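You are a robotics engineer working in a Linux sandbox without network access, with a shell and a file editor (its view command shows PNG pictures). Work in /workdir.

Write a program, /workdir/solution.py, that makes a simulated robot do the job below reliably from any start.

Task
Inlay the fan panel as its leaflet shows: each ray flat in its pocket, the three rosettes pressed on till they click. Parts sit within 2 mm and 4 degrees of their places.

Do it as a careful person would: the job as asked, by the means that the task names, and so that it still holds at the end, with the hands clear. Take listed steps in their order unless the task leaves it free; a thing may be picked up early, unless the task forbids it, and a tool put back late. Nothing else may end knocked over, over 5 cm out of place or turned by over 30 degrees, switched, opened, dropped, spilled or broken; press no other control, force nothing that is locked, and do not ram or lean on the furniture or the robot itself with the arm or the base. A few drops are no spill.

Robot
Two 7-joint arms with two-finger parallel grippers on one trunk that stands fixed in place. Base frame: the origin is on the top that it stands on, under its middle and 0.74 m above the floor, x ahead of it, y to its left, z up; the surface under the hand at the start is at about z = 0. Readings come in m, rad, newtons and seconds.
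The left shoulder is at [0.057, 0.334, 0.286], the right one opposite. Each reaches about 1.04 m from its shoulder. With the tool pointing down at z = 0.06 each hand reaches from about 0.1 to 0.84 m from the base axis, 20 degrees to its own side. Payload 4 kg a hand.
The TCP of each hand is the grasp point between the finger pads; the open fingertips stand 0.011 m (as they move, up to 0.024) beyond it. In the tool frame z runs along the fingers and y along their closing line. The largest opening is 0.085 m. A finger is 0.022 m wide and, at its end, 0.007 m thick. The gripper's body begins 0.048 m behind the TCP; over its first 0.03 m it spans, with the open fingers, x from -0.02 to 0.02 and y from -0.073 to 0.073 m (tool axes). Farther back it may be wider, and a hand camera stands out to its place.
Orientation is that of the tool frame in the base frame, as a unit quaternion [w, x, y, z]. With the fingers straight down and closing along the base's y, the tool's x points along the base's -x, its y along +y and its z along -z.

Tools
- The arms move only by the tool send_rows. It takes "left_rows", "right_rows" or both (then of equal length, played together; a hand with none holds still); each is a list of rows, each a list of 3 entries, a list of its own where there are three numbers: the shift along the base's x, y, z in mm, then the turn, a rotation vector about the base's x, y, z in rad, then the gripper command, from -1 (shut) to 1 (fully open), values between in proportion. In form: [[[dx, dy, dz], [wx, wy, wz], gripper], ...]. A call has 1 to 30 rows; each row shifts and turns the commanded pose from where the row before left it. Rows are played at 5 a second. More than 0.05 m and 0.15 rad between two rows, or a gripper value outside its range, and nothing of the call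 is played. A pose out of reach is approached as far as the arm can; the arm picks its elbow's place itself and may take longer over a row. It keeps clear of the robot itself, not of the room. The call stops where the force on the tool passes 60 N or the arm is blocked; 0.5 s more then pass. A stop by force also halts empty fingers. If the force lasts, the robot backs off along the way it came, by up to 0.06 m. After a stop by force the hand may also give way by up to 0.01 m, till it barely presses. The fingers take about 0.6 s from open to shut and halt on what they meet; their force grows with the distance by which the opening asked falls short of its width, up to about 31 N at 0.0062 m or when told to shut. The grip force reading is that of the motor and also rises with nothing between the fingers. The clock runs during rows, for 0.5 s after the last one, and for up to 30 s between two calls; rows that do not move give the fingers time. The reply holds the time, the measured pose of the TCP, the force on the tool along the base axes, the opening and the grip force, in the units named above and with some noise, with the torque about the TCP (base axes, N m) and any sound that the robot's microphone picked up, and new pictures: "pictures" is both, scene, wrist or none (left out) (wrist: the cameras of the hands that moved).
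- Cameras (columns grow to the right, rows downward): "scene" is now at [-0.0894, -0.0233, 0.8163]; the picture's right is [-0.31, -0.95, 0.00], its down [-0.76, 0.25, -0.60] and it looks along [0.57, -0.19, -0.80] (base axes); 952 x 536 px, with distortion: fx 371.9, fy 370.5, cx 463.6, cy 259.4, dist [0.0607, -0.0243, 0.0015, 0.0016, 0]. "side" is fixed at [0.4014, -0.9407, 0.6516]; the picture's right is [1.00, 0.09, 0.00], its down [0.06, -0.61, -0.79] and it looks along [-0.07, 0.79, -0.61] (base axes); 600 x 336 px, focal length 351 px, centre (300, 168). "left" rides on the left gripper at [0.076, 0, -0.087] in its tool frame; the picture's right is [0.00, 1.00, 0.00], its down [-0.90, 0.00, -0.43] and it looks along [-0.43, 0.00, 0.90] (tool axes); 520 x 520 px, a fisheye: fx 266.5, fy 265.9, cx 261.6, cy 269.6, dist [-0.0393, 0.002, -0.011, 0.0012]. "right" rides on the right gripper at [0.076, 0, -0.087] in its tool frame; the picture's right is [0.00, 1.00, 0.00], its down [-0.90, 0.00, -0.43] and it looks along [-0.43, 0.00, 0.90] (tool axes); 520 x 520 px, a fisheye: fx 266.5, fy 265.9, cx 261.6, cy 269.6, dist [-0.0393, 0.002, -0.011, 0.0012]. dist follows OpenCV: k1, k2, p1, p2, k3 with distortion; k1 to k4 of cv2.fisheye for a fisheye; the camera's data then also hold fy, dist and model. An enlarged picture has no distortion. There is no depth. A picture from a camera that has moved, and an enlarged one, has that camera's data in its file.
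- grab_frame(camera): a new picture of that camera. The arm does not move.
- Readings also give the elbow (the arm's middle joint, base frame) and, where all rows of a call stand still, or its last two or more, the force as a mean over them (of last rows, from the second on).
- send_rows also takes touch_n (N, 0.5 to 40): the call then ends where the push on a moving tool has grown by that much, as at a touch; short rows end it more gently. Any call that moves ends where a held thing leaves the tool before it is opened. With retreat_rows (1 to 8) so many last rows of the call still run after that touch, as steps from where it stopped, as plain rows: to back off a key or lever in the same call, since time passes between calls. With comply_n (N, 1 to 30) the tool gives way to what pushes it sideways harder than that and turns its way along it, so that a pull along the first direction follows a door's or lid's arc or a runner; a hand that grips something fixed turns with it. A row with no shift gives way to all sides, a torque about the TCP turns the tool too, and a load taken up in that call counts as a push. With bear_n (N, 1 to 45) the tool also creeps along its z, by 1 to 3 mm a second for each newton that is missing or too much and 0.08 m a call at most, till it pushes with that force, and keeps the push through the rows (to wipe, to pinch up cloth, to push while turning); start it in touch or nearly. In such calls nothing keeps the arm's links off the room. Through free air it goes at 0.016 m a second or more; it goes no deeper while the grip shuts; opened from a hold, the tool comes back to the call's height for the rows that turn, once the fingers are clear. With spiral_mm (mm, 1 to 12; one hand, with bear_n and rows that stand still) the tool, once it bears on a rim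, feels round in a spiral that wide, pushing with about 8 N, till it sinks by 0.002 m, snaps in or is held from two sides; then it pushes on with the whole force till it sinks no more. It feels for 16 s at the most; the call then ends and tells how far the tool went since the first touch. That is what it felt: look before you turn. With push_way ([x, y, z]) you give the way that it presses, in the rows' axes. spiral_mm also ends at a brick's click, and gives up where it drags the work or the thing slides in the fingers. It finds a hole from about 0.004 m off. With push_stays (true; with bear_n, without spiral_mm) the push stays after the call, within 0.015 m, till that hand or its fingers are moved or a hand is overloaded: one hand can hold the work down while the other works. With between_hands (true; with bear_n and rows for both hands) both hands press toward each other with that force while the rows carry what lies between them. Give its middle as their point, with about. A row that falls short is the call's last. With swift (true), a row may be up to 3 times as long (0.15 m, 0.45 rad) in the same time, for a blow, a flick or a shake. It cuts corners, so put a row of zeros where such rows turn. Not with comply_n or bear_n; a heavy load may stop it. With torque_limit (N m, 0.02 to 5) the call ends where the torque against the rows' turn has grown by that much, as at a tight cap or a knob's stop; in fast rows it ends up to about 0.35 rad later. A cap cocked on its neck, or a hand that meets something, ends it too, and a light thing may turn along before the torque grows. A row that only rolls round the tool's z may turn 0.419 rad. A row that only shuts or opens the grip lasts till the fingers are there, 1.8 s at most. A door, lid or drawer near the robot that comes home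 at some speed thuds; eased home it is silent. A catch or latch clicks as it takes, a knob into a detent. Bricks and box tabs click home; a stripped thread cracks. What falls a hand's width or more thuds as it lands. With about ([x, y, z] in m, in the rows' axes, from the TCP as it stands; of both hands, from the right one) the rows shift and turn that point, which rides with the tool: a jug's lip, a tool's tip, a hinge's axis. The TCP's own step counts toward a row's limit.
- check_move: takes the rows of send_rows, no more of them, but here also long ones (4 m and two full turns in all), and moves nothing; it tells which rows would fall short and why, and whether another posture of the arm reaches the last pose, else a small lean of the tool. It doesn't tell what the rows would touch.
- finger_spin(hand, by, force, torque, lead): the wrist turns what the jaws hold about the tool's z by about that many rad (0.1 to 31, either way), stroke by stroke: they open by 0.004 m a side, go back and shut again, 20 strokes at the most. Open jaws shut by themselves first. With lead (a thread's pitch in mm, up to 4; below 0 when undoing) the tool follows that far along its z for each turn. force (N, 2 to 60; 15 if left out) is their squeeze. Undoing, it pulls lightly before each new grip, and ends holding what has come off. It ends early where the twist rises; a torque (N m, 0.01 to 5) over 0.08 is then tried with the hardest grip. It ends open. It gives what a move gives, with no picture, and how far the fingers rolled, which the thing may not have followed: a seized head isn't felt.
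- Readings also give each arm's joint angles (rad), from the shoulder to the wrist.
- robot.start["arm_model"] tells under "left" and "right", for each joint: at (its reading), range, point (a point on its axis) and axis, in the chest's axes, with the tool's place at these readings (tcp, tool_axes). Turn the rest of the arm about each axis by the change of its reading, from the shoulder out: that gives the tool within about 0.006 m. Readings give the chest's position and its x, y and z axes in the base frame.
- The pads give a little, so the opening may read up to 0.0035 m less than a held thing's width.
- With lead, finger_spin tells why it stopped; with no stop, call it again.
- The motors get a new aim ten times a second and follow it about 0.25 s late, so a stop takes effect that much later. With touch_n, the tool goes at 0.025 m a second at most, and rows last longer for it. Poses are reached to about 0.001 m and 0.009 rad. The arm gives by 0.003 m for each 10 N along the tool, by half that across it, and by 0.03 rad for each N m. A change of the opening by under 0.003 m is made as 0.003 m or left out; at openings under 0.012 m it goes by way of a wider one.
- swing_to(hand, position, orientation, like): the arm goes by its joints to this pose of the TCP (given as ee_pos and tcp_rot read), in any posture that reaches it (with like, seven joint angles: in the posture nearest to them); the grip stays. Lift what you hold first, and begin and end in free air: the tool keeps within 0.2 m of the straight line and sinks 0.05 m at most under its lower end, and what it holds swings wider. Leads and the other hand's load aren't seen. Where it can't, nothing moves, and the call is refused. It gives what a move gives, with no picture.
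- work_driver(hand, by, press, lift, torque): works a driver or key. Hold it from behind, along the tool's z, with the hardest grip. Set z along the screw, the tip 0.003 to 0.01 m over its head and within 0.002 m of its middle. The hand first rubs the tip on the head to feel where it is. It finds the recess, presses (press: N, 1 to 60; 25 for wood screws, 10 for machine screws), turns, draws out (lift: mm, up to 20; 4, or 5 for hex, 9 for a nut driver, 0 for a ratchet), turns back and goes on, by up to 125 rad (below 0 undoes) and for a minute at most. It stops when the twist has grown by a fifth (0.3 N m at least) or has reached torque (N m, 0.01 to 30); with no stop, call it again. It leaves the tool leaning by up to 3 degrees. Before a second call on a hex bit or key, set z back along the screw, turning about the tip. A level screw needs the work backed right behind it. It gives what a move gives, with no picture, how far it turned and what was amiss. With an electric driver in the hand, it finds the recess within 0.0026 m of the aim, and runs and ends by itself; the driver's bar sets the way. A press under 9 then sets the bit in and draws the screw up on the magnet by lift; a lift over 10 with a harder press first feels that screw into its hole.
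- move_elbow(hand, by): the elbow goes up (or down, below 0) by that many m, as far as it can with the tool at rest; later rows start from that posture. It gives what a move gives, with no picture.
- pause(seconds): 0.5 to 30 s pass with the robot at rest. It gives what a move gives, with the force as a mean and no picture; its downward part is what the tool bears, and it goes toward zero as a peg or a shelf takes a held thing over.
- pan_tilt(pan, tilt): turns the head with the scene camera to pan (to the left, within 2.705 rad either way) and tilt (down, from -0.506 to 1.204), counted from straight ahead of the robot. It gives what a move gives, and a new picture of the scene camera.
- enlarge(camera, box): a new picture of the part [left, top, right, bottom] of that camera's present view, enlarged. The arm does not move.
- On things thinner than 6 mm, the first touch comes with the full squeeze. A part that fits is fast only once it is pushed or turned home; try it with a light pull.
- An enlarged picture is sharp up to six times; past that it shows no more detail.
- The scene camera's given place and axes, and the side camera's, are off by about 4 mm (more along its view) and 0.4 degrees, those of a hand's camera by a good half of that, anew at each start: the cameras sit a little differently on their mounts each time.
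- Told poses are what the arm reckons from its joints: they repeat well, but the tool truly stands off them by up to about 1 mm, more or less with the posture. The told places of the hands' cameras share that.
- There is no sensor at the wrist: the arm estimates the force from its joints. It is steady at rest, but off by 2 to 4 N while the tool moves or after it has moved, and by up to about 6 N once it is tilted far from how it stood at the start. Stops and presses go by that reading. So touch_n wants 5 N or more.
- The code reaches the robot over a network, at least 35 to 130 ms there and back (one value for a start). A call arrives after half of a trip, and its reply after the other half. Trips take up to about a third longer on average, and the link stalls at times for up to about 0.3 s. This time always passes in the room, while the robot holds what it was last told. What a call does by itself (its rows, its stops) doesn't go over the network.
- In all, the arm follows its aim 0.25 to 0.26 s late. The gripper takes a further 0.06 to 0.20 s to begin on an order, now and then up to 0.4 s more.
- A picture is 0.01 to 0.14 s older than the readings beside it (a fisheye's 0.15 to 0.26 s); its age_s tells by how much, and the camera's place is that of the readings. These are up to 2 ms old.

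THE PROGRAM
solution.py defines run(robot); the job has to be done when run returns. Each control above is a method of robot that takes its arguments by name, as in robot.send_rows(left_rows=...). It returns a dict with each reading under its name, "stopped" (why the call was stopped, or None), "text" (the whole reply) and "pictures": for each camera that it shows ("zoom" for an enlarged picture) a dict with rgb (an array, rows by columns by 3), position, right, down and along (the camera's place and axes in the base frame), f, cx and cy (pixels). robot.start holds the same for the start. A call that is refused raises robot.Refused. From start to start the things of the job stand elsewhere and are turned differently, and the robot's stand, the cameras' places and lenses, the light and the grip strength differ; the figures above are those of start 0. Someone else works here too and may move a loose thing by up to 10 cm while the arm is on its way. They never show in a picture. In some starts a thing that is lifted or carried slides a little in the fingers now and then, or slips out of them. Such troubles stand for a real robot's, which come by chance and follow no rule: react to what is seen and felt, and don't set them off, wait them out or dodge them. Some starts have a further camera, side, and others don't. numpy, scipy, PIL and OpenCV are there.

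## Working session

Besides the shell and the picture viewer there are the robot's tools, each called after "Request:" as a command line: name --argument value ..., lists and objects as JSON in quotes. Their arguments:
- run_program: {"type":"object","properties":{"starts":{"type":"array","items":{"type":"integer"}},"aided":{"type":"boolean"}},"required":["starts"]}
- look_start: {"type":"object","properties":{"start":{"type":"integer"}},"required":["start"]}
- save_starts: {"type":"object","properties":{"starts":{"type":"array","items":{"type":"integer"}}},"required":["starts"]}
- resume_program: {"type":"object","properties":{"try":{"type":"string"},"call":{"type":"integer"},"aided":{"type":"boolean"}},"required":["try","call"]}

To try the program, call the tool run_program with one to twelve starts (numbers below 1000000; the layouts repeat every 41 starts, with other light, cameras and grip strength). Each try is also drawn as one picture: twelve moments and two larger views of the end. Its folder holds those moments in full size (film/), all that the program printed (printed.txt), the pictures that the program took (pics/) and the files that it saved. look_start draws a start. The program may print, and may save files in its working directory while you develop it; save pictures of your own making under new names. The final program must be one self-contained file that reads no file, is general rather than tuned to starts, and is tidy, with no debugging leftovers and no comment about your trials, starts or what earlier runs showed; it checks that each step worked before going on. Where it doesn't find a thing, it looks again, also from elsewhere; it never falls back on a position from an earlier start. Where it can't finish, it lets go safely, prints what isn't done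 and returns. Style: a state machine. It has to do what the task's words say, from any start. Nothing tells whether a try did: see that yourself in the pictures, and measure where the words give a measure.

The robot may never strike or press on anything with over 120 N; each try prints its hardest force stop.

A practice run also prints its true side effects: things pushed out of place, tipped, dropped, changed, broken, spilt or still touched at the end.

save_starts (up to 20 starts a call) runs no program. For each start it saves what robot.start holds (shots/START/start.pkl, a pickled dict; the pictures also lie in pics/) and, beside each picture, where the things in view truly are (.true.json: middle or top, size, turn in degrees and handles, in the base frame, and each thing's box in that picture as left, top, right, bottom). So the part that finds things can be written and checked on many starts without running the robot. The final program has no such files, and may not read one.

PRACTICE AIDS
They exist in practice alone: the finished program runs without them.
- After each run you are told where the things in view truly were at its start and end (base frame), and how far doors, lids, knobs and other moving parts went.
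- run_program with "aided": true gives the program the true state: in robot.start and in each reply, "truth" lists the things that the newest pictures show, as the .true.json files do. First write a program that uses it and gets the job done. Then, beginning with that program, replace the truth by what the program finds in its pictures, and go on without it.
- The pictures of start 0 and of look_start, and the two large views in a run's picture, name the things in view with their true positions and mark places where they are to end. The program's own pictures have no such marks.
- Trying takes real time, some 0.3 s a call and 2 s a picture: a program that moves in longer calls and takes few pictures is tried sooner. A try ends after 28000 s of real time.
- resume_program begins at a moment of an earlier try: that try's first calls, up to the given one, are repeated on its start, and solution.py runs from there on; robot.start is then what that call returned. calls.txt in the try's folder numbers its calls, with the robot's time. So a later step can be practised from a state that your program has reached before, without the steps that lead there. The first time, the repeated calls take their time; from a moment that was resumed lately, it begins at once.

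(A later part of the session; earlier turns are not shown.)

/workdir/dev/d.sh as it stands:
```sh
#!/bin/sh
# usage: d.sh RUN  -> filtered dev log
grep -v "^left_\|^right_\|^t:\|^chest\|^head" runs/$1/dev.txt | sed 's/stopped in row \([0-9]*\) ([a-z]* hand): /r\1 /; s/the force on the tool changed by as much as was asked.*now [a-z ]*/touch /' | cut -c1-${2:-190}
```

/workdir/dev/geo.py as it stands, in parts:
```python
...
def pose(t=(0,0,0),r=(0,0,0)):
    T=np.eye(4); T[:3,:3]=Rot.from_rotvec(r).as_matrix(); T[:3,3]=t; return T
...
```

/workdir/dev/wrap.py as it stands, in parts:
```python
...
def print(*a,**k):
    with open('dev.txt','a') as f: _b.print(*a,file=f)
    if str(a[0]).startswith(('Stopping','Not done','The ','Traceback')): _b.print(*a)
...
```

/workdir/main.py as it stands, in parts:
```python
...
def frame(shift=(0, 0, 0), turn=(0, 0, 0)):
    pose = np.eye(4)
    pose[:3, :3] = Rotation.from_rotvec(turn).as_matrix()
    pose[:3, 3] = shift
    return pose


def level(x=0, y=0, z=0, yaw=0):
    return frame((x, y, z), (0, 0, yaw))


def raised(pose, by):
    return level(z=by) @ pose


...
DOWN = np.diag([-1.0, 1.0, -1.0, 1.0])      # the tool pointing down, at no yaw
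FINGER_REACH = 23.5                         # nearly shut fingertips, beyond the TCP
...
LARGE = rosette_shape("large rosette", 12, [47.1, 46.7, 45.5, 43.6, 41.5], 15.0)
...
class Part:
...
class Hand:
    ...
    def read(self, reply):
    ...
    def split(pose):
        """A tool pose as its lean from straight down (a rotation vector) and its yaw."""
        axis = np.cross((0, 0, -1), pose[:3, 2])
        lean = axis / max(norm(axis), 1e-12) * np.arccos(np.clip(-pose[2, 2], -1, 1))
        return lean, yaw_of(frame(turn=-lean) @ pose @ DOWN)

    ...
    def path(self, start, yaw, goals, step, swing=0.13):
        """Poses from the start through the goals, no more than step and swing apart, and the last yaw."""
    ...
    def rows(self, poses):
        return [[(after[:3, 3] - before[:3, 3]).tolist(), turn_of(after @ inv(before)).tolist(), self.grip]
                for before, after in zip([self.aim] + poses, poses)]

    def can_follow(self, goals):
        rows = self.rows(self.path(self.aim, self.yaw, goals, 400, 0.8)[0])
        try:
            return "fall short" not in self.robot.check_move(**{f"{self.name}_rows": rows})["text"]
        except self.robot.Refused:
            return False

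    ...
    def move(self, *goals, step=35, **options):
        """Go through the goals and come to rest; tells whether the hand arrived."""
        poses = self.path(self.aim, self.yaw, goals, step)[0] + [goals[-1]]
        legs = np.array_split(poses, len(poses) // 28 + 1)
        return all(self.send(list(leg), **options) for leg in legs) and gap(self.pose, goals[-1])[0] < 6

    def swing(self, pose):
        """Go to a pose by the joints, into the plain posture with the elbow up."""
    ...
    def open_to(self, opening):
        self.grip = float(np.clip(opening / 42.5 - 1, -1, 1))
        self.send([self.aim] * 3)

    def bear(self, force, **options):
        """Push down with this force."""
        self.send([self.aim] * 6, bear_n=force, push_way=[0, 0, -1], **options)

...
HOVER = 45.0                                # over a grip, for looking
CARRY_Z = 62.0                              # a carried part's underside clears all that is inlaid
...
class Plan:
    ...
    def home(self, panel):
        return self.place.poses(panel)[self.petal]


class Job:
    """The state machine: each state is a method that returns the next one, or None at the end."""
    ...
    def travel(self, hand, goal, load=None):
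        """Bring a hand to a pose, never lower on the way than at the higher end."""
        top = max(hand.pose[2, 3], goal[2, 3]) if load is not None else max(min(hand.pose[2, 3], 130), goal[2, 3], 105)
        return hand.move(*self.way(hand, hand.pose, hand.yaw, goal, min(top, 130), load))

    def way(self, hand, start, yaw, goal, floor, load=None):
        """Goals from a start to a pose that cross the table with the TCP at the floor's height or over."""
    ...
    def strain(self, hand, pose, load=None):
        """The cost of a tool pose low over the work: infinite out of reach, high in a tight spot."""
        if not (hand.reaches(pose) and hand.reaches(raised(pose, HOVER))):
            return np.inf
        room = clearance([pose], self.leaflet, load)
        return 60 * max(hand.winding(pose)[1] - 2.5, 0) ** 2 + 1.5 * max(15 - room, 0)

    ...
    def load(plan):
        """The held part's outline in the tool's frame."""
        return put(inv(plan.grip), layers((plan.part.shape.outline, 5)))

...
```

```bash
cd /workdir && cat > dev/layouts.py <<'E'
import json,glob,numpy as np
def layout(n):
    things={}
    for f in sorted(glob.glob(f'/workdir/shots/{n}/pics/*.true.json')):
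        d=json.load(open(f))
        for t in (d if isinstance(d,list) else d.get('things',d)):
            things[(t['name'],tuple(t['centre']))]=t
    return list(things.values())
if __name__=='__main__':
    for n in range(41):
        L=layout(n)
        p=[t for t in L if t['name']=='fan panel'][0]; lf=[t for t in L if 'leaflet' in t['name']]
        parts=[t for t in L if t['name'].endswith(('ray','rosette'))]
        s=''
        for t in parts:
            x,y,z=1000*np.array(t['centre'])
            d=np.hypot(x-60,abs(y)-330)
            if d<215: s+=f" {t['name'][0]}{t['name'].split()[1][:2]}({x:.0f},{y:.0f},{t['yaw']:.0f}|{d:.0f})"
        print(n,len(parts),'P',[round(1000*v) for v in p['centre'][:2]],p['yaw'],'L',lf[0]['centre'][:2] if lf else None,s)
E
python3 dev/layouts.py
```

```text
0 12 P [322, -54] -87.0 L [0.62, -0.05]  lra(245,-333,90|185) cra(216,217,-108|193) lro(201,-472,111|200) sro(255,360,-90|197)
1 12 P [290, -149] -84.0 L [0.574, -0.156]  lra(195,-433,90|170) sro(223,250,134|182)
2 12 P [318, -151] -95.0 L [0.62, -0.15]  lra(208,-430,12|179) sro(255,260,-90|207)
3 12 P [259, 6] -88.0 L [0.582, 0.03]  lra(195,-283,90|143) cra(185,290,-90|131) cra(265,-283,-90|210) lra(245,290,90|189) lro(205,-438,-20|181) sro(205,410,-90|166)
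4 12 P [309, 60] -88.0 L [0.57, 0.05]  lra(195,-233,90|166) cra(185,340,-90|125) lra(245,340,90|185) sro(182,447,-162|169)
5 12 P [301, -4] 170.0 L [0.623, -0.043]  lra(245,-283,90|191) cra(235,290,-90|180)
6 12 P [263, -40] -175.0 L [0.626, -0.057]  lra(245,-333,90|185) cra(235,240,-90|197) sro(255,360,-90|197)
7 12 P [322, -146] -90.0 L [0.62, -0.15]  lra(218,-413,-84|178) sro(255,260,-90|207)
8 12 P [275, 5] -87.0 L [0.581, -0.005]  lra(195,-283,90|143) cra(185,290,-90|131) cra(265,-283,-90|210) lra(245,290,90|189) lro(200,-464,61|194) sro(189,414,44|154)
9 12 P [279, -45] 95.0 L [0.628, -0.061]  lra(245,-333,90|185) cra(235,240,-90|197)
10 12 P [218, -52] 83.0 L [0.62, -0.05]  lra(245,-333,90|185) cra(235,240,-90|197) sro(255,360,-90|197)
11 12 P [285, 4] 1.0 L [0.626, -0.013]  lra(239,-319,87|179) cra(235,240,-90|197)
12 12 P [316, -37] -91.0 L [0.62, -0.05]  lra(245,-333,90|185) cra(227,245,80|187) sro(237,358,52|179)
13 12 P [323, -97] -85.0 L [0.625, -0.097]  lra(245,-383,90|192)
14 12 P [311, -90] -89.0 L [0.629, -0.104]  lra(245,-383,90|192) sro(255,310,-90|196)
15 12 P [301, 8] -90.0 L [0.62, 0.0]  lra(245,-283,90|191) cra(233,291,-89|177) sro(252,411,-89|208)
16 12 P [308, -146] -90.0 L [0.632, -0.134]  lra(212,-407,46|170) sro(255,260,-90|207)
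17 12 P [313, -53] -94.0 L [0.62, -0.05]  lra(245,-333,90|185) cra(235,240,-90|197)
18 12 P [313, -1] -89.0 L [0.625, 0.081]  lra(245,-283,90|191) cra(235,290,-90|180) lro(208,-431,160|179) sro(255,410,-90|211)
19 12 P [330, -96] -91.0 L [0.62, -0.1]  lra(245,-383,90|192) sro(255,310,-90|196)
20 12 P [251, -2] 96.0 L [0.582, 0.019]  lra(195,-283,90|143) cra(185,290,-90|131) cra(265,-283,-90|210) lra(245,290,90|189) lro(191,-420,-78|159) sro(205,410,-90|166)
21 12 P [305, -98] -90.0 L [0.631, -0.089]  lra(245,-383,90|192) sro(261,295,115|204)
22 12 P [327, -40] -91.0 L [0.62, -0.05]  lra(245,-333,90|185) cra(235,240,-90|197) sro(255,360,-90|197)
23 12 P [292, 3] 5.0 L [0.627, -0.058]  lra(225,-313,66|166) cra(235,240,-90|197)
24 12 P [264, -63] -176.0 L [0.62, -0.1]  lra(213,-362,36|156) sro(255,310,-90|196)
25 12 P [328, -41] -88.0 L [0.63, -0.089]  lra(245,-333,90|185) cra(235,240,-90|197) sro(247,353,80|188)
26 12 P [290, -7] -159.0 L None  lra(245,-283,90|191) cra(235,290,-90|180) lro(195,-455,142|184) sro(251,406,131|206)
27 12 P [323, 51] -90.0 L [0.631, 0.043]  lra(241,-241,87|202) cra(235,340,-90|175) lro(270,-362,-93|212)
28 12 P [317, -49] -94.0 L [0.631, -0.089]  lra(245,-333,90|185) cra(235,240,-90|197)
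29 12 P [272, -24] 15.0 L [0.63, -0.069]  lra(245,-333,90|185) cra(235,240,-90|197) sro(255,360,-90|197)
30 12 P [294, -115] -178.0 L [0.626, -0.108]  lra(245,-383,90|192)
31 12 P [348, -92] -93.0 L [0.625, -0.08]  lra(245,-383,90|192) sro(255,310,-90|196)
32 12 P [299, -98] -86.0 L [0.634, -0.098]  lra(211,-367,53|155) sro(251,294,-59|194)
33 12 P [371, -102] -83.0 L [0.62, -0.1]  lra(245,-383,90|192) sro(236,304,-80|178)
34 12 P [271, -43] -90.0 L [0.577, -0.035]  lra(195,-333,90|135) cra(185,240,-90|154) lra(245,240,90|206) sro(213,342,169|153)
35 12 P [356, -46] -91.0 L [0.629, 0.005]  lra(245,-333,90|185) cra(230,236,-89|194) sro(247,356,-89|189)
36 12 P [321, -49] -89.0 L [0.622, -0.048]  lra(245,-333,90|185) cra(235,240,-90|197)
37 12 P [323, -43] -87.0 L [0.62, -0.05]  lra(241,-323,90|181) cra(235,240,-90|197)
38 12 P [255, 58] -88.0 L [0.573, 0.119]  lra(195,-233,90|166) cra(185,340,-90|125) lra(245,340,90|185) lro(223,-372,70|168) sro(205,460,-90|195)
39 12 P [310, 13] -92.0 L [0.629, 0.014]  lra(245,-283,90|191) cra(235,290,-90|180) sro(255,410,-90|211)
40 12 P [351, -152] -91.0 L [0.62, -0.15]  lra(210,-417,-18|173) sro(255,260,-90|207)
```

```bash
cd /workdir && dev/d.sh 017_start5 220 | grep -n "survey\|parts\|large rosette\|choose" | sed -n '1,200p' | tail -62; grep -c check_move runs/017_start5/calls.txt; head -5 runs/017_start5/calls.txt
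```

```text
247:[270] choose 
276:[297] choose 
306:[341] choose 
314:    #102 parts [('lr', 328, -40, 0.97), ('lr', 383, -8, 0.79), ('lr', 263, -30, 0.79), ('lr', 218, 20, 0.92)]
315:[356] choose 
344:[384] choose 
345:[389] survey leaflet [535.345 -57.855   0.   ]
346:    #112 parts [('cl', 349, -419, 0.99)]
347:    #113 parts [('cl', 348, -420, 1.0)]
348:    #114 parts [('ws', 392, 413, 0.92), ('ws', 318, 392, 0.98)]
349:    #115 parts [('ws', 391, 412, 0.98), ('ws', 317, 390, 0.97)]
350:[410] choose 
351:[413] survey leaflet [535.345 -57.855   0.   ]
352:    #116 parts []
353:    #117 parts [('cl', 348, -422, 0.99)]
354:    #118 parts [('cl', 348, -418, 1.0)]
355:    #119 parts [('cl', 348, -418, 1.0)]
356:    #120 parts [('cl', 349, -421, 1.0)]
357:    #121 parts []
358:    #122 parts [('ws', 316, 390, 0.91), ('ws', 390, 413, 0.91)]
359:    #123 parts [('ws', 317, 390, 0.95), ('ws', 391, 411, 0.98)]
360:    #124 parts [('ws', 393, 412, 0.99), ('ws', 318, 390, 0.99)]
361:    #125 parts [('ws', 317, 391, 0.9), ('ws', 390, 412, 0.97)]
362:[450] choose 
363:[454] survey leaflet [535.345 -57.855   0.   ]
364:    #126 parts []
365:    #127 parts []
366:    #128 parts [('cl', 347, -419, 1.0)]
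367:    #129 parts [('cl', 349, -419, 1.0)]
368:    #130 parts [('cl', 350, -420, 0.99)]
369:    #131 parts []
370:    #132 parts [('ws', 316, 390, 0.89)]
371:    #133 parts [('ws', 317, 390, 0.94), ('ws', 391, 411, 1.0)]
372:    #134 parts [('ws', 392, 412, 0.99), ('ws', 318, 390, 0.98)]
373:    #135 parts [('ws', 392, 413, 0.95), ('ws', 317, 391, 0.9)]
374:[491] choose 
375:[494] survey leaflet [535.345 -57.855   0.   ]
376:    #136 parts []
377:    #137 parts []
378:    #138 parts [('cl', 347, -418, 1.0)]
379:    #139 parts [('cl', 348, -418, 0.99)]
380:    #140 parts [('cl', 349, -419, 0.99)]
381:    #141 parts []
382:    #142 parts [('ws', 316, 390, 0.92)]
383:    #143 parts [('ws', 317, 389, 0.91), ('ws', 391, 410, 0.97)]
384:    #144 parts [('ws', 392, 411, 0.99), ('ws', 317, 390, 0.98)]
385:    #145 parts [('ws', 391, 412, 0.96), ('ws', 317, 390, 0.82)]
386:[532] choose 
387:[536] approach right large rosette cost 0 from [ 347. -418.    7.] lean 2
389:    #146 large rosette sup 1.00 moved [1.3, -1.1, 1.9, 1.1, 1.6, -0.2] at [ 348.1 -418.7    8.7] yaw 10.9 tilt 0.2 w 48.0
392:    #147 large rosette sup 0.97 moved [0.2, -0.1, 0.3, -0.0, -0.1, 0.0] at [ 348.3 -418.7    9. ] yaw 10.9 tilt 0.3 w 48.0
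397:    #148 large rosette sup 1.00 moved [0.2, -1.0, 0.3, 0.2, 0.6, 0.2] at [ 349.1 -419.9    9.4] yaw 10.9 tilt 0.2 w 30.0
400:    #149 large rosette sup 0.93 moved [0.0, 0.2, -0.6, 0.2, 0.0, 0.0] at [310.3  56.4  61.8] yaw 20.7 tilt 0.2 w 30.0
404:    #151 large rosette sup 0.91 moved [0.1, -0.0, 0.3, -0.2, -0.1, 0.1] at [312.1  55.6  45.9] yaw 20.3 tilt 0.2 w 30.0
416:    #154 large rosette sup 0.98 moved [0.2, -0.2, -0.5, 0.0, 0.1, -0.0] at [311.5  55.5  31.5] yaw 20.3 tilt 0.1 w 37.5
417:[561] choose 
451:[600] choose 
459:    #166 parts [('ws', 391, 412, 0.99)]
460:[611] choose 
468:    #169 parts [('ws', 391, 412, 0.98)]
469:[619] choose 
500:[646] choose 
167
1 0.1 s grab_frame
2 4.1 s send_rows
3 5.7 s send_rows
4 5.8 s grab_frame
5 9.0 s send_rows
```

```bash
cd /workdir && awk '$2>380 && $2<416' runs/017_start5/calls.txt; awk '$2>520 && $2<545' runs/017_start5/calls.txt; dev/d.sh 017_start5 220 | sed -n 316,345p
```

```text
305 381.1 s send_rows
306 382.9 s send_rows
307 384.1 s send_rows
308 384.3 s grab_frame
309 384.6 s enlarge
310 389.1 s send_rows
311 389.3 s check_move
312 389.4 s check_move
313 389.6 s check_move
314 389.7 s check_move
315 389.9 s check_move
316 390.0 s check_move
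317 390.2 s check_move
318 390.3 s check_move
319 390.5 s check_move
320 390.6 s check_move
321 390.8 s check_move
322 390.9 s check_move
323 391.1 s check_move
324 391.2 s check_move
325 391.4 s check_move
326 391.5 s check_move
327 391.7 s check_move
328 391.8 s check_move
329 392.0 s check_move
330 392.1 s check_move
331 392.3 s check_move
332 392.4 s check_move
333 392.6 s check_move
334 392.8 s check_move
335 392.9 s check_move
336 393.1 s check_move
337 393.3 s check_move
338 393.4 s check_move
339 393.6 s check_move
340 393.7 s check_move
341 395.5 s send_rows
342 398.8 s send_rows
343 398.9 s grab_frame
344 401.1 s send_rows
345 401.3 s grab_frame
346 403.4 s send_rows
347 405.0 s send_rows
348 407.7 s send_rows
349 407.8 s grab_frame
350 409.9 s send_rows
351 410.0 s grab_frame
352 412.7 s send_rows
353 412.9 s check_move
354 413.0 s check_move
355 413.2 s check_move
356 413.3 s check_move
357 413.4 s check_move
358 413.6 s check_move
359 413.7 s check_move
360 413.9 s check_move
361 414.0 s check_move
362 414.2 s check_move
363 414.4 s check_move
364 414.5 s check_move
365 414.6 s check_move
366 414.8 s check_move
367 415.0 s check_move
368 415.1 s check_move
369 415.3 s check_move
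370 415.4 s check_move
371 415.6 s check_move
372 415.7 s check_move
373 415.9 s check_move
504 522.0 s send_rows
505 522.1 s grab_frame
506 524.3 s send_rows
507 524.4 s grab_frame
508 527.4 s send_rows
509 527.6 s grab_frame
510 529.8 s send_rows
511 529.9 s grab_frame
512 532.3 s send_rows
513 532.5 s grab_frame
514 535.6 s send_rows
515 535.8 s check_move
516 538.0 s send_rows
517 538.1 s enlarge
518 539.9 s send_rows
519 540.1 s enlarge
520 540.5 s check_move
521 541.9 s send_rows
522 543.3 s send_rows
523 544.8 s send_rows
524 544.9 s enlarge
[360] approach left lime ray in pocket 6 cost 2 from [328. -40.  17.] lean 2
        truth-est [ 0.9 -0.7  0.5] yaw -80.0 tilt 0
    #103 ray sup 0.75 moved [0.2, -0.1, 2.8, 1.2, 0.7, 0.9] at [328. -40.  20.] yaw -78.4 tilt 1.5 w 38.5
      tone lime [ 0.16 -0.12 -0.23]
        truth-est [ 1.1  0.2 -0.2] yaw -80.0 tilt 0
    #104 ray sup 0.60 moved [1.1, -0.2, 0.7, 1.2, -1.5, -0.9] at [328.1 -41.2  20.7] yaw -79.3 tilt 0.9 w 38.5
      tone lime [ 0.15 -0.14 -0.22]
[367] grasp 
    send l {'touch_n': 8} -> None [331.2 -59.7  57.9] F [ 0.1 -1.4  2.2] {}
        truth-est [1.5 0.2 0.4] yaw -80.0 tilt 1
    #105 ray sup 0.85 moved [-1.0, -1.0, -1.1, -0.1, -0.0, 0.0] at [327.6 -41.2  20.1] yaw -79.4 tilt 0.8 w 19.5
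[373] carry 
        truth-est [ 1.3  0.2 -0.6] yaw -79.0 tilt 2
    #106 ray sup 0.97 moved [0.6, -0.0, -0.8, -0.0, -1.9, -0.3] at [328.8 -41.6  61.1] yaw -78.7 tilt 1.9 w 19.5
[375] align 
    #107 panel sup 0.95 [309.7, 56.6, 0.1, 0.0, 0.0, 170.6]
        truth-est [ 1.7 -0.1  0.4] yaw -79.0 tilt 0
    #108 ray sup 0.99 moved [0.4, -0.3, -0.0, -0.0, -0.0, -0.0] at [327.3 -41.8  31.1] yaw -79.2 tilt 0.3 w 19.5
    #109 panel sup 0.95 [309.4, 56.6, 0.1, 0.0, 0.0, 170.1]
[376] lay_in 
      move True [-0.2  0.5 -0.3] [ 0.3 -0.   0.2] 
    send l {'touch_n': 10} -> None [332.5 -59.9  58. ] F [-0.1 -0.7 -0.3] {}
      move True [-0.3  0.4  0.4] [-0.3 -0.   0.1] 
      move True [ 0.4 -0.2 -0.2] [0. 0. 0.] 
[383] check 
    #110 panel sup 0.99 [310.0, 56.6, 0.1, 0.0, 0.0, 170.7]
    #111 ray miss 1.17
      tone lime [ 0.22 -0.13 -0.22]
[384] choose 
[389] survey leaflet [535.345 -57.855   0.   ]
```

```bash
cd /workdir && cat > dev/p1.py <<'E'

def run(robot):
    job = Job(robot)
    job.panel = level(310.0, 56.6, 0, np.radians(170.7)); job.leaflet = np.array([535.3, -57.9, 0])
    part = Part(LARGE, "cherry", level(348, -419, 9, np.radians(10.9)))
    job.hands[1].parked = True
    hand = job.hands[0]
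    print(hand.pose[:3,3], hand.yaw, hand.reply['right_joint angles'])
    plans = job.plans([part], [job.places[9]])
    print(len(plans))
    for plan in plans[:3]:
        goals = job.way(hand, hand.pose, hand.yaw, raised(plan.pick, HOVER), 105) + [plan.pick]
        yaw = hand.path(hand.pose, hand.yaw, goals, 400, 0.8)[1]
        end = plan.home(job.panel) @ plan.grip
        goals += job.way(hand, plan.pick, yaw, end, CARRY_Z + plan.grip[2, 3], job.load(plan))
        poses = hand.path(hand.aim, hand.yaw, goals, 400, 0.8)[0]
        print(plan.hand.name, plan.cost, [np.r_[p[:3,3], hand.split(p)[1]].round(1).tolist() for p in poses])
        try: print(robot.check_move(right_rows=hand.rows(poses))['text'])
        except robot.Refused as e: print('REFUSED', e)
E
cat main.py dev/p1.py > solution.py
```

```text
(no output)
```

Request:
resume_program --try "017_start5" --call 352

```text
start 5: the program ran to its end; ended at 414 s after 5 calls; force stops 0; side effects: none; picture: runs/019_start5/film.png
truly, at the start (base frame, m): fan panel middle [0.301, -0.004, 0.021], turned 170.0 degrees; walnut ray middle [0.355, 0.29, 0.021], turned -90.0 degrees; lime ray middle [0.245, -0.283, 0.021], turned 90.0 degrees; cherry ray middle [0.235, 0.29, 0.021], turned -90.0 degrees; lime ray middle [0.415, 0.29, 0.021], turned 90.0 degrees; walnut ray middle [0.385, -0.283, 0.021], turned 90.0 degrees; lime ray middle [0.479, -0.351, 0.021], turned -104.0 degrees; cherry ray middle [0.315, -0.283, 0.021], turned -90.0 degrees; lime ray middle [0.295, 0.29, 0.021], turned 90.0 degrees; walnut ray middle [0.475, 0.29, 0.021], turned -90.0 degrees; large rosette middle [0.348, -0.418, 0.02], turned -19.0 degrees; small rosette middle [0.392, 0.411, 0.02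], turned -173.0 degrees; small rosette middle [0.318, 0.39, 0.02], turned -93.0 degrees; duster middle [0.557, 0.542, 0.018], its own corners [[0.616, 0.599, 0.003], [0.659, 0.522, 0.007], [0.42, 0.49, 0.001], [0.588, 0.615, 0.009]], 31% lying open; fan panel leaflet middle [0.623, -0.043, 0.133], turned -90.0 degrees; ray board middle [0.355, 0.335, 0.005], turned -90.0 degrees
truly, at the end (base frame, m): fan panel middle [0.301, -0.004, 0.021], turned 170.0 degrees; walnut ray middle [0.211, 0.056, 0.032], turned -180.0 degrees; lime ray middle [0.218, 0.022, 0.032], turned -160.0 degrees; cherry ray middle [0.235, -0.008, 0.032], turned -140.0 degrees; lime ray middle [0.388, -0.007, 0.032], turned -40.0 degrees; walnut ray middle [0.405, 0.023, 0.032], turned -20.0 degrees; lime ray middle [0.262, -0.03, 0.032], turned -120.0 degrees; cherry ray middle [0.362, -0.03, 0.032], turned -60.0 degrees; lime ray middle [0.329, -0.041, 0.032], turned -80.0 degrees; walnut ray middle [0.294, -0.042, 0.032], turned -100.0 degrees; large rosette middle [0.348, -0.418, 0.02], turned -19.0 degrees; small rosette middle [0.392, 0.411, 0.02], turned -173.0 degrees; small rosette middle [0.318, 0.39, 0.02], turned -93.0 degrees; orange t-shirt middle [0.291, 0.577, 0.043], its own corners (two of the hem, then the upper outer ends) [[0.3, 0.483, 0.004], [0.274, 0.587, 0.002], [0.419, 0.497, 0.011], [0.225, 0.512, 0.001]], the middle of its top edge [0.324, 0.687, 0.004], 12% lying open; duster middle [0.557, 0.542, 0.018], its own corners [[0.616, 0.599, 0.003], [0.659, 0.522, 0.007], [0.42, 0.49, 0.001], [0.588, 0.615, 0.009]], 31% lying open; ray board middle [0.355, 0.335, 0.005], turned -90.0 degrees
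[ 379.6 -520.   300.1] -1.1981895440357113 [1.799, -0.23, 2.217, 1.719, 0.192, 1.285, 2.318]
1452
right 0.22575203498298507 [[348.0, -419.0, 105.0, -1.4], [348.0, -419.0, 87.3, -1.4], [348.0, -419.0, 42.3, -1.4], [348.0, -419.0, 95.3, -1.4], [329.0, -181.2, 95.3, -1.3], [310.0, 56.6, 95.3, -1.2], [310.0, 56.6, 65.3, -1.2]]
right hand would fall short: row 6, 7 (row 6: joint 1 at its end (1 is at the shoulder); short by 0.12 m and 0.052 rad; another posture of the arm reaches the last pose)
right 0.3828316676624741 [[348.0, -419.0, 105.0, -1.9], [348.0, -419.0, 87.3, -1.9], [348.0, -419.0, 42.3, -1.9], [348.0, -419.0, 95.3, -1.9], [329.0, -181.2, 95.3, -1.8], [310.0, 56.6, 95.3, -1.7], [310.0, 56.6, 65.3, -1.7]]
right hand would fall short: row 6, 7 (row 6: joint 1 at its end (1 is at the shoulder); short by 0.12 m and 0.052 rad; another posture of the arm reaches the last pose)
right 0.4072662771903956 [[348.0, -419.0, 105.0, -1.4], [348.0, -419.0, 87.3, -1.4], [348.0, -419.0, 42.3, -1.4], [348.0, -419.0, 95.3, -1.4], [329.0, -181.2, 95.3, -1.6], [310.0, 56.6, 95.3, -1.7], [310.0, 56.6, 65.3, -1.7]]
right hand would fall short: row 6, 7 (row 6: joint 1 at its end (1 is at the shoulder); short by 0.121 m and 0.087 rad; another posture of the arm reaches the last pose)
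```

```bash
cd /workdir && dev/d.sh 017_start5 220 | sed -n '404,450p;480,500p'; awk '$2>549 && $2<562' runs/017_start5/calls.txt
```

```text
    #151 large rosette sup 0.91 moved [0.1, -0.0, 0.3, -0.2, -0.1, 0.1] at [312.1  55.6  45.9] yaw 20.3 tilt 0.2 w 30.0
    #152 panel sup 0.99 [311.2, 55.9, 0.0, 0.0, -0.0, 170.3]
[551] press_on 
      move True [0.3 0.2 0.3] [-0.2 -0.1 -0. ] 
    send r {'touch_n': 10} -> None [310.6  56.4  66. ] F [-0.6 -1.4  3.3] {}
      move True [ 0.3 -0.2  1.3] [-0.2 -0.1 -0. ] 
    send r {'bear_n': 30, 'push_way': [0, 0, -1]} -> None [311.4  56.9  60.2] F [-3.4 -6.1 27.7] {'heard': 'snap'}
      move False [ -1.5  -0.2 -13.5] [-0.5 -0.3 -0. ] ('to', array([311.,  57., 105.]), [1.7, 0.929, 1.215, 1.794, -0.956, 1.143, 0.712])
[560] check 
      move False [-0.8 -0.1 -8.7] [ 0.2 -0.1  0. ] ('to', array([282.,  21.,  92.]), [1.77, 0.892, 1.241, 1.958, -0.983, 1.07, 0.794])
    #153 panel sup 0.99 [311.3, 55.6, -0.0, -0.0, -0.0, 170.3]
        truth-est [-0.5  0.5  0. ] yaw -10.0 tilt 0
    #154 large rosette sup 0.98 moved [0.2, -0.2, -0.5, 0.0, 0.1, -0.0] at [311.5  55.5  31.5] yaw 20.3 tilt 0.1 w 37.5
[561] choose 
      move False [-0.2  0.3 -6.1] [-0.5  0.2 -0. ] ('to', array([ 380., -520.,  300.]), [0.456, 0.337, 1.323, 1.74, -0.332, 1.323, 1.812])
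[572] approach left right small rosette cost 0 from [317. 390.   4.] lean 1
        truth-est [ 0.8 -0.5 -0.6] yaw -93.0 tilt 0
    #155 small rosette sup 0.98 moved [0.6, 0.9, 4.7, -0.7, -0.2, -0.2] at [317.2 390.6   9.1] yaw 42.2 tilt 0.1 w 37.2
      tone walnut [-0.77  0.03 -0.26]
        truth-est [ 1.   0.2 -2.5] yaw -93.0 tilt 0
    #156 small rosette sup 0.57 moved [-0.8, -0.7, 1.8, -1.4, 0.6, -0.0] at [317.1 389.5  11. ] yaw 42.1 tilt 1.5 w 37.2
      tone walnut [-0.98  0.04 -0.24]
[577] grasp 
    send l {'touch_n': 8} -> None [316.8 390.5  44.1] F [ 0.  -0.4  1. ] {}
        truth-est [ 0.9 -0.6 -0.3] yaw -93.0 tilt 1
    #157 small rosette sup 0.95 moved [-1.2, 0.9, -1.4, 1.7, 1.0, 0.0] at [315.8 389.4   9.8] yaw 42.2 tilt 1.5 w 18.5
[584] carry 
        truth-est [ 1.5 -0.6 -0. ] yaw -100.0 tilt 1
    #158 small rosette sup 0.95 moved [0.2, 0.0, -0.5, 0.1, -0.7, 0.1] at [160.6 109.7  61.5] yaw 35.4 tilt 0.5 w 18.5
[588] align 
    #159 panel sup 0.98 [310.8, 57.3, 0.0, 0.0, 0.0, 170.5]
        truth-est [ 2.1 -0.6 -0.4] yaw -100.0 tilt 0
    #160 small rosette sup 0.86 moved [-0.1, 0.3, -0.1, 0.1, -0.0, 0.0] at [159.9 110.7  40.9] yaw 35.4 tilt 0.1 w 18.5
    #161 panel sup 0.97 [310.4, 57.2, 0.0, 0.0, 0.0, 170.6]
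[590] press_on 
      move True [ 0.4 -0.2 -0. ] [ 0.1 -0.1 -0.1] 
    send l {'touch_n': 10} -> r6 touch [160.3 110.3  63.9] F [-0.9  0.6  2.1] {}
      move False [ 0.1 -0.1  2.1] [ 0.1 -0.  -0.1] ('to', array([160., 110.,  62.]), [1.119, 0.375, -0.044, 2.513, 0.122, 0.225, -0.321])
    send l {'bear_n': 30, 'push_way': [0, 0, -1]} -> None [159.6 110.7  62.2] F [-1.8  3.6 28.5] {'heard': 'snap'}
      move False [ 0.3  0.2 -8.7] [ 0.  0. -0.] ('to', array([160., 111., 107.]), [1.075, 0.246, -0.091, 2.471, 0.089, 0.393, -0.286])
[599] check 
    send l {} -> None [146.7 129.9  95.2] F [ 0.1 -0.4  0.7] {}
      ['left hand out of reach, approached as far as the arm can: row 2 (row 2: joint 4 at its end (1 is at the shoulder); short by 0.019 m and 0.0 rad)', "left joints allow a turn about the tool's z of: [5.236, -2.618]"
      move False [ 11.4 -15.6  -3.2] [ 0.3 -0.   0. ] ('to', array([135., 146.,  98.]), [0.819, 0.251, -0.421, 2.529, 0.325, 0.372, -0.571])
    #162 panel sup 0.99 [311.1, 57.2, 0.0, 0.0, 0.0, 170.5]
        truth-est [1.1 0.  0.6] yaw -100.0 tilt 0
    #163 small rosette sup 0.79 moved [-0.5, 0.6, -0.1, 0.2, 0.2, -0.0] at [158.9 110.   26.9] yaw 35.5 tilt 0.3 w 26.5
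    #172 small rosette sup 0.93 moved [-1.8, -0.6, -0.3, -1.7, 1.9, 0.1] at [389.5 410.6   9.8] yaw 7.7 tilt 1.2 w 19.2
[630] carry 
        truth-est [ 1.7 -0.1 -0.2] yaw 180.0 tilt 2
    #173 small rosette sup 0.96 moved [0.8, -0.8, 4.9, 1.7, -2.1, 9.4] at [471.7  57.3  66.7] yaw 0.0 tilt 2.6 w 18.5
[634] align 
    #174 panel sup 0.82 [310.6, 55.2, -0.0, 0.0, -0.0, 170.9]
        truth-est [ 1.2 -0.7 -0.2] yaw 171.0 tilt 0
    #175 small rosette sup 0.88 moved [-0.1, -0.1, -0.2, 0.1, 0.1, 0.1] at [470.7  56.8  40.7] yaw -9.1 tilt 0.2 w 18.5
    #176 panel sup 0.96 [310.7, 56.1, 0.0, 0.0, -0.0, 170.7]
[636] press_on 
      move True [-0.2 -0.4 -0.3] [0.2 0.2 0. ] 
    send l {'touch_n': 10} -> None [472.1  57.9  57.4] F [-1.9 -0.3  5.3] {}
      move True [-0.  -0.2  2. ] [ 0.1 -0.3  0. ] 
    send l {'bear_n': 30, 'push_way': [0, 0, -1]} -> None [471.6  57.8  56.2] F [-9.7  4.7 29.3] {'heard': 'snap'}
      move False [  1.2   0.2 -14.4] [-0.5 -0.   0. ] ('to', array([472.,  58., 101.]), [0.244, 0.756, -0.538, 1.637, 0.466, 0.873, 0.405])
[645] check 
      move False [ 0.   0.1 -9.5] [-0.1  0.1 -0. ] ('to', array([463., 101.,  87.]), [0.162, 0.721, -0.534, 1.758, 0.478, 0.789, 0.443])
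    #177 panel sup 0.98 [310.6, 55.8, -0.0, 0.0, -0.0, 170.5]
        truth-est [ 0.6 -1.2  0.6] yaw 171.0 tilt 0
    #178 small rosette sup 0.82 moved [0.3, 0.8, -0.1, 0.1, 0.1, 0.6] at [471.3  57.2  26.9] yaw -8.9 tilt 0.2 w 26.5
[646] choose 
525 549.1 s send_rows
526 549.3 s enlarge
527 549.5 s grab_frame
528 550.9 s send_rows
529 551.0 s enlarge
530 551.3 s grab_frame
531 552.4 s send_rows
532 554.2 s send_rows
533 556.0 s send_rows
534 557.9 s send_rows
535 559.7 s send_rows
536 561.0 s send_rows
537 561.1 s grab_frame
538 561.3 s enlarge
```

```bash
cd /workdir && cat > dev/p1.py <<'E'

def run(robot):
    job = Job(robot)
    hand = job.hands[0]
    hand.grip = -1.0
    def show(tag): print(tag, hand.pose[:3,3].round(1), np.round(hand.reply['right_wrist_force'],1), round(hand.opening,1), hand.reply.get('heard'), hand.reply['t'])
    show('start')
    hand.bear(30); show('bear')
    print([l for l in hand.reply['text'].split('\n') if not l.startswith(('left','right_','chest','head','truth'))])
    hand.read(robot.pause(seconds=1.0)); show('pause')
    hand.read(robot.send_rows(right_rows=[[[0,0,0],[0,0,0],-1]]*3)); show('still')
    for i in range(9):
        hand.read(robot.send_rows(right_rows=[[[0,0,2],[0,0,0],-1]]+[[[0,0,0],[0,0,0],-1]]*2)); show('up2')
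        if hand.reply['right_wrist_force'][2] < -3: break
E
cat main.py dev/p1.py > solution.py
```

```text
(no output)
```

Request:
resume_program --try "017_start5" --call 532

```text
start 5: the program ran to its end; ended at 569 s after 13 calls; force stops 0; side effects: sun rosette is still touched; picture: runs/020_start5/film.png
truly, at the start (base frame, m): fan panel middle [0.301, -0.004, 0.021], turned 170.0 degrees; walnut ray middle [0.355, 0.29, 0.021], turned -90.0 degrees; lime ray middle [0.245, -0.283, 0.021], turned 90.0 degrees; cherry ray middle [0.235, 0.29, 0.021], turned -90.0 degrees; lime ray middle [0.415, 0.29, 0.021], turned 90.0 degrees; walnut ray middle [0.385, -0.283, 0.021], turned 90.0 degrees; lime ray middle [0.479, -0.351, 0.021], turned -104.0 degrees; cherry ray middle [0.315, -0.283, 0.021], turned -90.0 degrees; lime ray middle [0.295, 0.29, 0.021], turned 90.0 degrees; walnut ray middle [0.475, 0.29, 0.021], turned -90.0 degrees; large rosette middle [0.348, -0.418, 0.02], turned -19.0 degrees; small rosette middle [0.392, 0.411, 0.02], turned -173.0 degrees; small rosette middle [0.318, 0.39, 0.02], turned -93.0 degrees; duster middle [0.557, 0.542, 0.018], its own corners [[0.616, 0.599, 0.003], [0.659, 0.522, 0.007], [0.42, 0.49, 0.001], [0.588, 0.615, 0.009]], 31% lying open; fan panel leaflet middle [0.623, -0.043, 0.133], turned -90.0 degrees; ray board middle [0.355, 0.335, 0.005], turned -90.0 degrees
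truly, at the end (base frame, m): fan panel middle [0.301, -0.004, 0.021], turned 170.0 degrees; walnut ray middle [0.211, 0.056, 0.032], turned -180.0 degrees; lime ray middle [0.218, 0.022, 0.032], turned -160.0 degrees; cherry ray middle [0.235, -0.008, 0.032], turned -140.0 degrees; lime ray middle [0.388, -0.007, 0.032], turned -40.0 degrees; walnut ray middle [0.405, 0.023, 0.032], turned -20.0 degrees; lime ray middle [0.262, -0.03, 0.032], turned -120.0 degrees; cherry ray middle [0.362, -0.03, 0.032], turned -60.0 degrees; lime ray middle [0.329, -0.041, 0.032], turned -80.0 degrees; walnut ray middle [0.294, -0.042, 0.032], turned -100.0 degrees; large rosette middle [0.311, 0.056, 0.043], turned -10.0 degrees; small rosette middle [0.392, 0.411, 0.02], turned -173.0 degrees; small rosette middle [0.318, 0.39, 0.02], turned -93.0 degrees; orange t-shirt middle [0.291, 0.577, 0.043], its own corners (two of the hem, then the upper outer ends) [[0.3, 0.483, 0.004], [0.274, 0.587, 0.002], [0.419, 0.497, 0.011], [0.225, 0.512, 0.001]], the middle of its top edge [0.324, 0.687, 0.004], 12% lying open; ray board middle [0.355, 0.335, 0.005], turned -90.0 degrees; fan panel leaflet middle [0.623, -0.043, 0.133], turned -90.0 degrees
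start [310.6  56.4  66. ] [-0.6 -1.4  3.3] 30.0 None 554.2
bear [311.4  57.   60.2] [-3.9 -6.6 30. ] 29.5 snap 556.3
['t: 556.3', "right joints allow a turn about the tool's z of: [4.014, -4.189]", 'heard: snap']
pause [311.4  57.   60.2] [-3.7 -6.6 29.7] 29.5 None 558.0
still [311.4  57.   60.2] [-3.9 -6.5 30.1] 29.5 None 559.2
up2 [311.4  57.   60.2] [-2.8 -4.9 26.4] 29.5 None 560.4
up2 [311.4  57.   60.2] [-2.2 -4.2 22. ] 29.5 None 561.9
up2 [311.5  57.   60.2] [-1.4 -3.5 17.7] 29.5 None 563.1
up2 [311.4  57.   60.2] [-0.5 -2.5 13.3] 29.5 None 564.3
up2 [311.4  57.   60.2] [ 0.3 -1.7  9.1] 29.5 None 565.6
up2 [311.4  57.   60.3] [ 0.9 -0.6  4.8] 29.5 None 566.8
up2 [311.4  57.   60.3] [2.4 0.6 0.4] 29.5 None 568.0
up2 [311.3  57.   60.3] [ 3.1  1.7 -4.1] 29.5 None 569.3
```

```bash
cd /workdir && cat > dev/p1.py <<'E'

def run(robot):
    job = Job(robot)
    job.panel = level(310.0, 56.6, 0, np.radians(170.7)); job.leaflet = np.array([535.3, -57.9, 0])
    job.hands[1].parked = True
    hand = job.hands[0]
    hand.swing(level(400, -580, 240, -2) @ DOWN)
    print(hand.reply['right_joint angles'])
    hand.open_to(0)
    print('opening', hand.opening)
    for k, heading, lean in [(4,0,0),(4,0,15),(4,0,26),(4,np.pi,0),(4,np.pi,-15),(4,np.pi,-26),(4,0,38),(4,0,44),(2,0,0),(2,0,26),(2,0,44),(7,0,0),(7,np.pi,26),(7,0,15),(0,np.pi,0),(0,np.pi,26),(8,0,0)]:
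        home = job.places[k].poses(job.panel)[0]
        tool = level(yaw=heading) @ frame(turn=(0, np.radians(lean), 0)) @ DOWN
        goal = home @ frame((0, 0, 23)) @ tool @ level(z=-FINGER_REACH)
        if job.strain(hand, goal) > 20 or not hand.can_follow(job.way(hand, hand.pose, hand.yaw, raised(goal, 20), 105)):
            print(k, heading, lean, 'no', job.strain(hand, goal)); continue
        job.travel(hand, raised(goal, 20))
        hand.move(raised(goal, -4), step=4, touch_n=6)
        d = (hand.pose - goal)[:3, 3]
        print(k, round(heading,1), lean, d.round(2), 'per sin', round(d[2] / max(abs(np.sin(np.radians(lean))), 1e-3), 1) if lean else '', hand.reply['stopped'] is not None, np.round(hand.reply['right_wrist_force'],1))
        hand.move(raised(goal, 40))
E
cat main.py dev/p1.py > solution.py
```

```text
(no output)
```

Request:
resume_program --try "017_start5" --call 352

```text
start 5: the program ran to its end; ended at 516 s after 59 calls; force stops 0; side effects: none; picture: runs/021_start5/film.png
truly, at the start (base frame, m): fan panel middle [0.301, -0.004, 0.021], turned 170.0 degrees; walnut ray middle [0.355, 0.29, 0.021], turned -90.0 degrees; lime ray middle [0.245, -0.283, 0.021], turned 90.0 degrees; cherry ray middle [0.235, 0.29, 0.021], turned -90.0 degrees; lime ray middle [0.415, 0.29, 0.021], turned 90.0 degrees; walnut ray middle [0.385, -0.283, 0.021], turned 90.0 degrees; lime ray middle [0.479, -0.351, 0.021], turned -104.0 degrees; cherry ray middle [0.315, -0.283, 0.021], turned -90.0 degrees; lime ray middle [0.295, 0.29, 0.021], turned 90.0 degrees; walnut ray middle [0.475, 0.29, 0.021], turned -90.0 degrees; large rosette middle [0.348, -0.418, 0.02], turned -19.0 degrees; small rosette middle [0.392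, 0.411, 0.02], turned -173.0 degrees; small rosette middle [0.318, 0.39, 0.02], turned -93.0 degrees; duster middle [0.557, 0.542, 0.018], its own corners [[0.616, 0.599, 0.003], [0.659, 0.522, 0.007], [0.42, 0.49, 0.001], [0.588, 0.615, 0.009]], 31% lying open; fan panel leaflet middle [0.623, -0.043, 0.133], turned -90.0 degrees; ray board middle [0.355, 0.335, 0.005], turned -90.0 degrees
truly, at the end (base frame, m): fan panel middle [0.301, -0.004, 0.021], turned 170.0 degrees; walnut ray middle [0.211, 0.056, 0.032], turned -180.0 degrees; lime ray middle [0.218, 0.022, 0.032], turned -160.0 degrees; cherry ray middle [0.235, -0.008, 0.032], turned -140.0 degrees; lime ray middle [0.388, -0.007, 0.032], turned -40.0 degrees; walnut ray middle [0.405, 0.023, 0.032], turned -20.0 degrees; lime ray middle [0.262, -0.03, 0.032], turned -120.0 degrees; cherry ray middle [0.362, -0.03, 0.032], turned -60.0 degrees; lime ray middle [0.329, -0.041, 0.032], turned -80.0 degrees; walnut ray middle [0.294, -0.042, 0.032], turned -100.0 degrees; large rosette middle [0.348, -0.418, 0.02], turned -19.0 degrees; small rosette middle [0.392, 0.411, 0.02], turned -173.0 degrees; small rosette middle [0.318, 0.39, 0.02], turned -93.0 degrees; fan panel leaflet middle [0.623, -0.043, 0.133], turned -90.0 degrees; orange t-shirt middle [0.291, 0.577, 0.043], its own corners (two of the hem, then the upper outer ends) [[0.3, 0.483, 0.004], [0.274, 0.587, 0.002], [0.419, 0.497, 0.011], [0.225, 0.512, 0.001]], the middle of its top edge [0.324, 0.687, 0.004], 12% lying open; ray board middle [0.355, 0.335, 0.005], turned -90.0 degrees
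[-0.731, 0.34, -0.129, 1.672, 0.049, 1.134, 1.735]
opening 0.0
4 0 0 [0.81 0.99 0.5 ] per sin  True [ 0.3 -1.3  0.8]
4 0 15 [ 0.29 -0.01  3.3 ] per sin 12.8 True [0.7 0.2 1. ]
4 0 26 [-0.32 -0.64  5.18] per sin 11.8 True [ 0.8 -1.2  0.4]
4 3.1 0 [0.21 0.59 0.5 ] per sin  True [ 0.7 -1.1  1.6]
4 3.1 -15 [-0.11 -0.31  3.3 ] per sin 12.8 True [-0.5 -2.4  0.6]
4 3.1 -26 [0.58 0.36 5.58] per sin 12.7 True [ 0.7 -0.9  0.9]
4 0 38 no inf
4 0 44 no inf
2 0 0 [-0.31  0.31  0.4 ] per sin  True [ 0.2 -1.9  2.4]
2 0 26 no inf
2 0 44 no inf
7 0 0 [-0.65 -0.75  0.6 ] per sin  True [-0.5  0.   1.5]
7 3.1 26 [-0.08  0.02  5.18] per sin 11.8 True [-0.3 -1.1  1.7]
7 0 15 [-0.16  0.8   3.2 ] per sin 12.4 True [-0.2 -0.4  2.4]
0 3.1 0 [ 0.19 -0.68  0.6 ] per sin  True [ 0.1 -1.2  1.2]
0 3.1 26 [0.49 0.49 5.38] per sin 12.3 True [-0.5 -0.6  1. ]
8 0 0 [0.1  0.25 0.5 ] per sin  True [ 0.1 -1.9  1.8]
```

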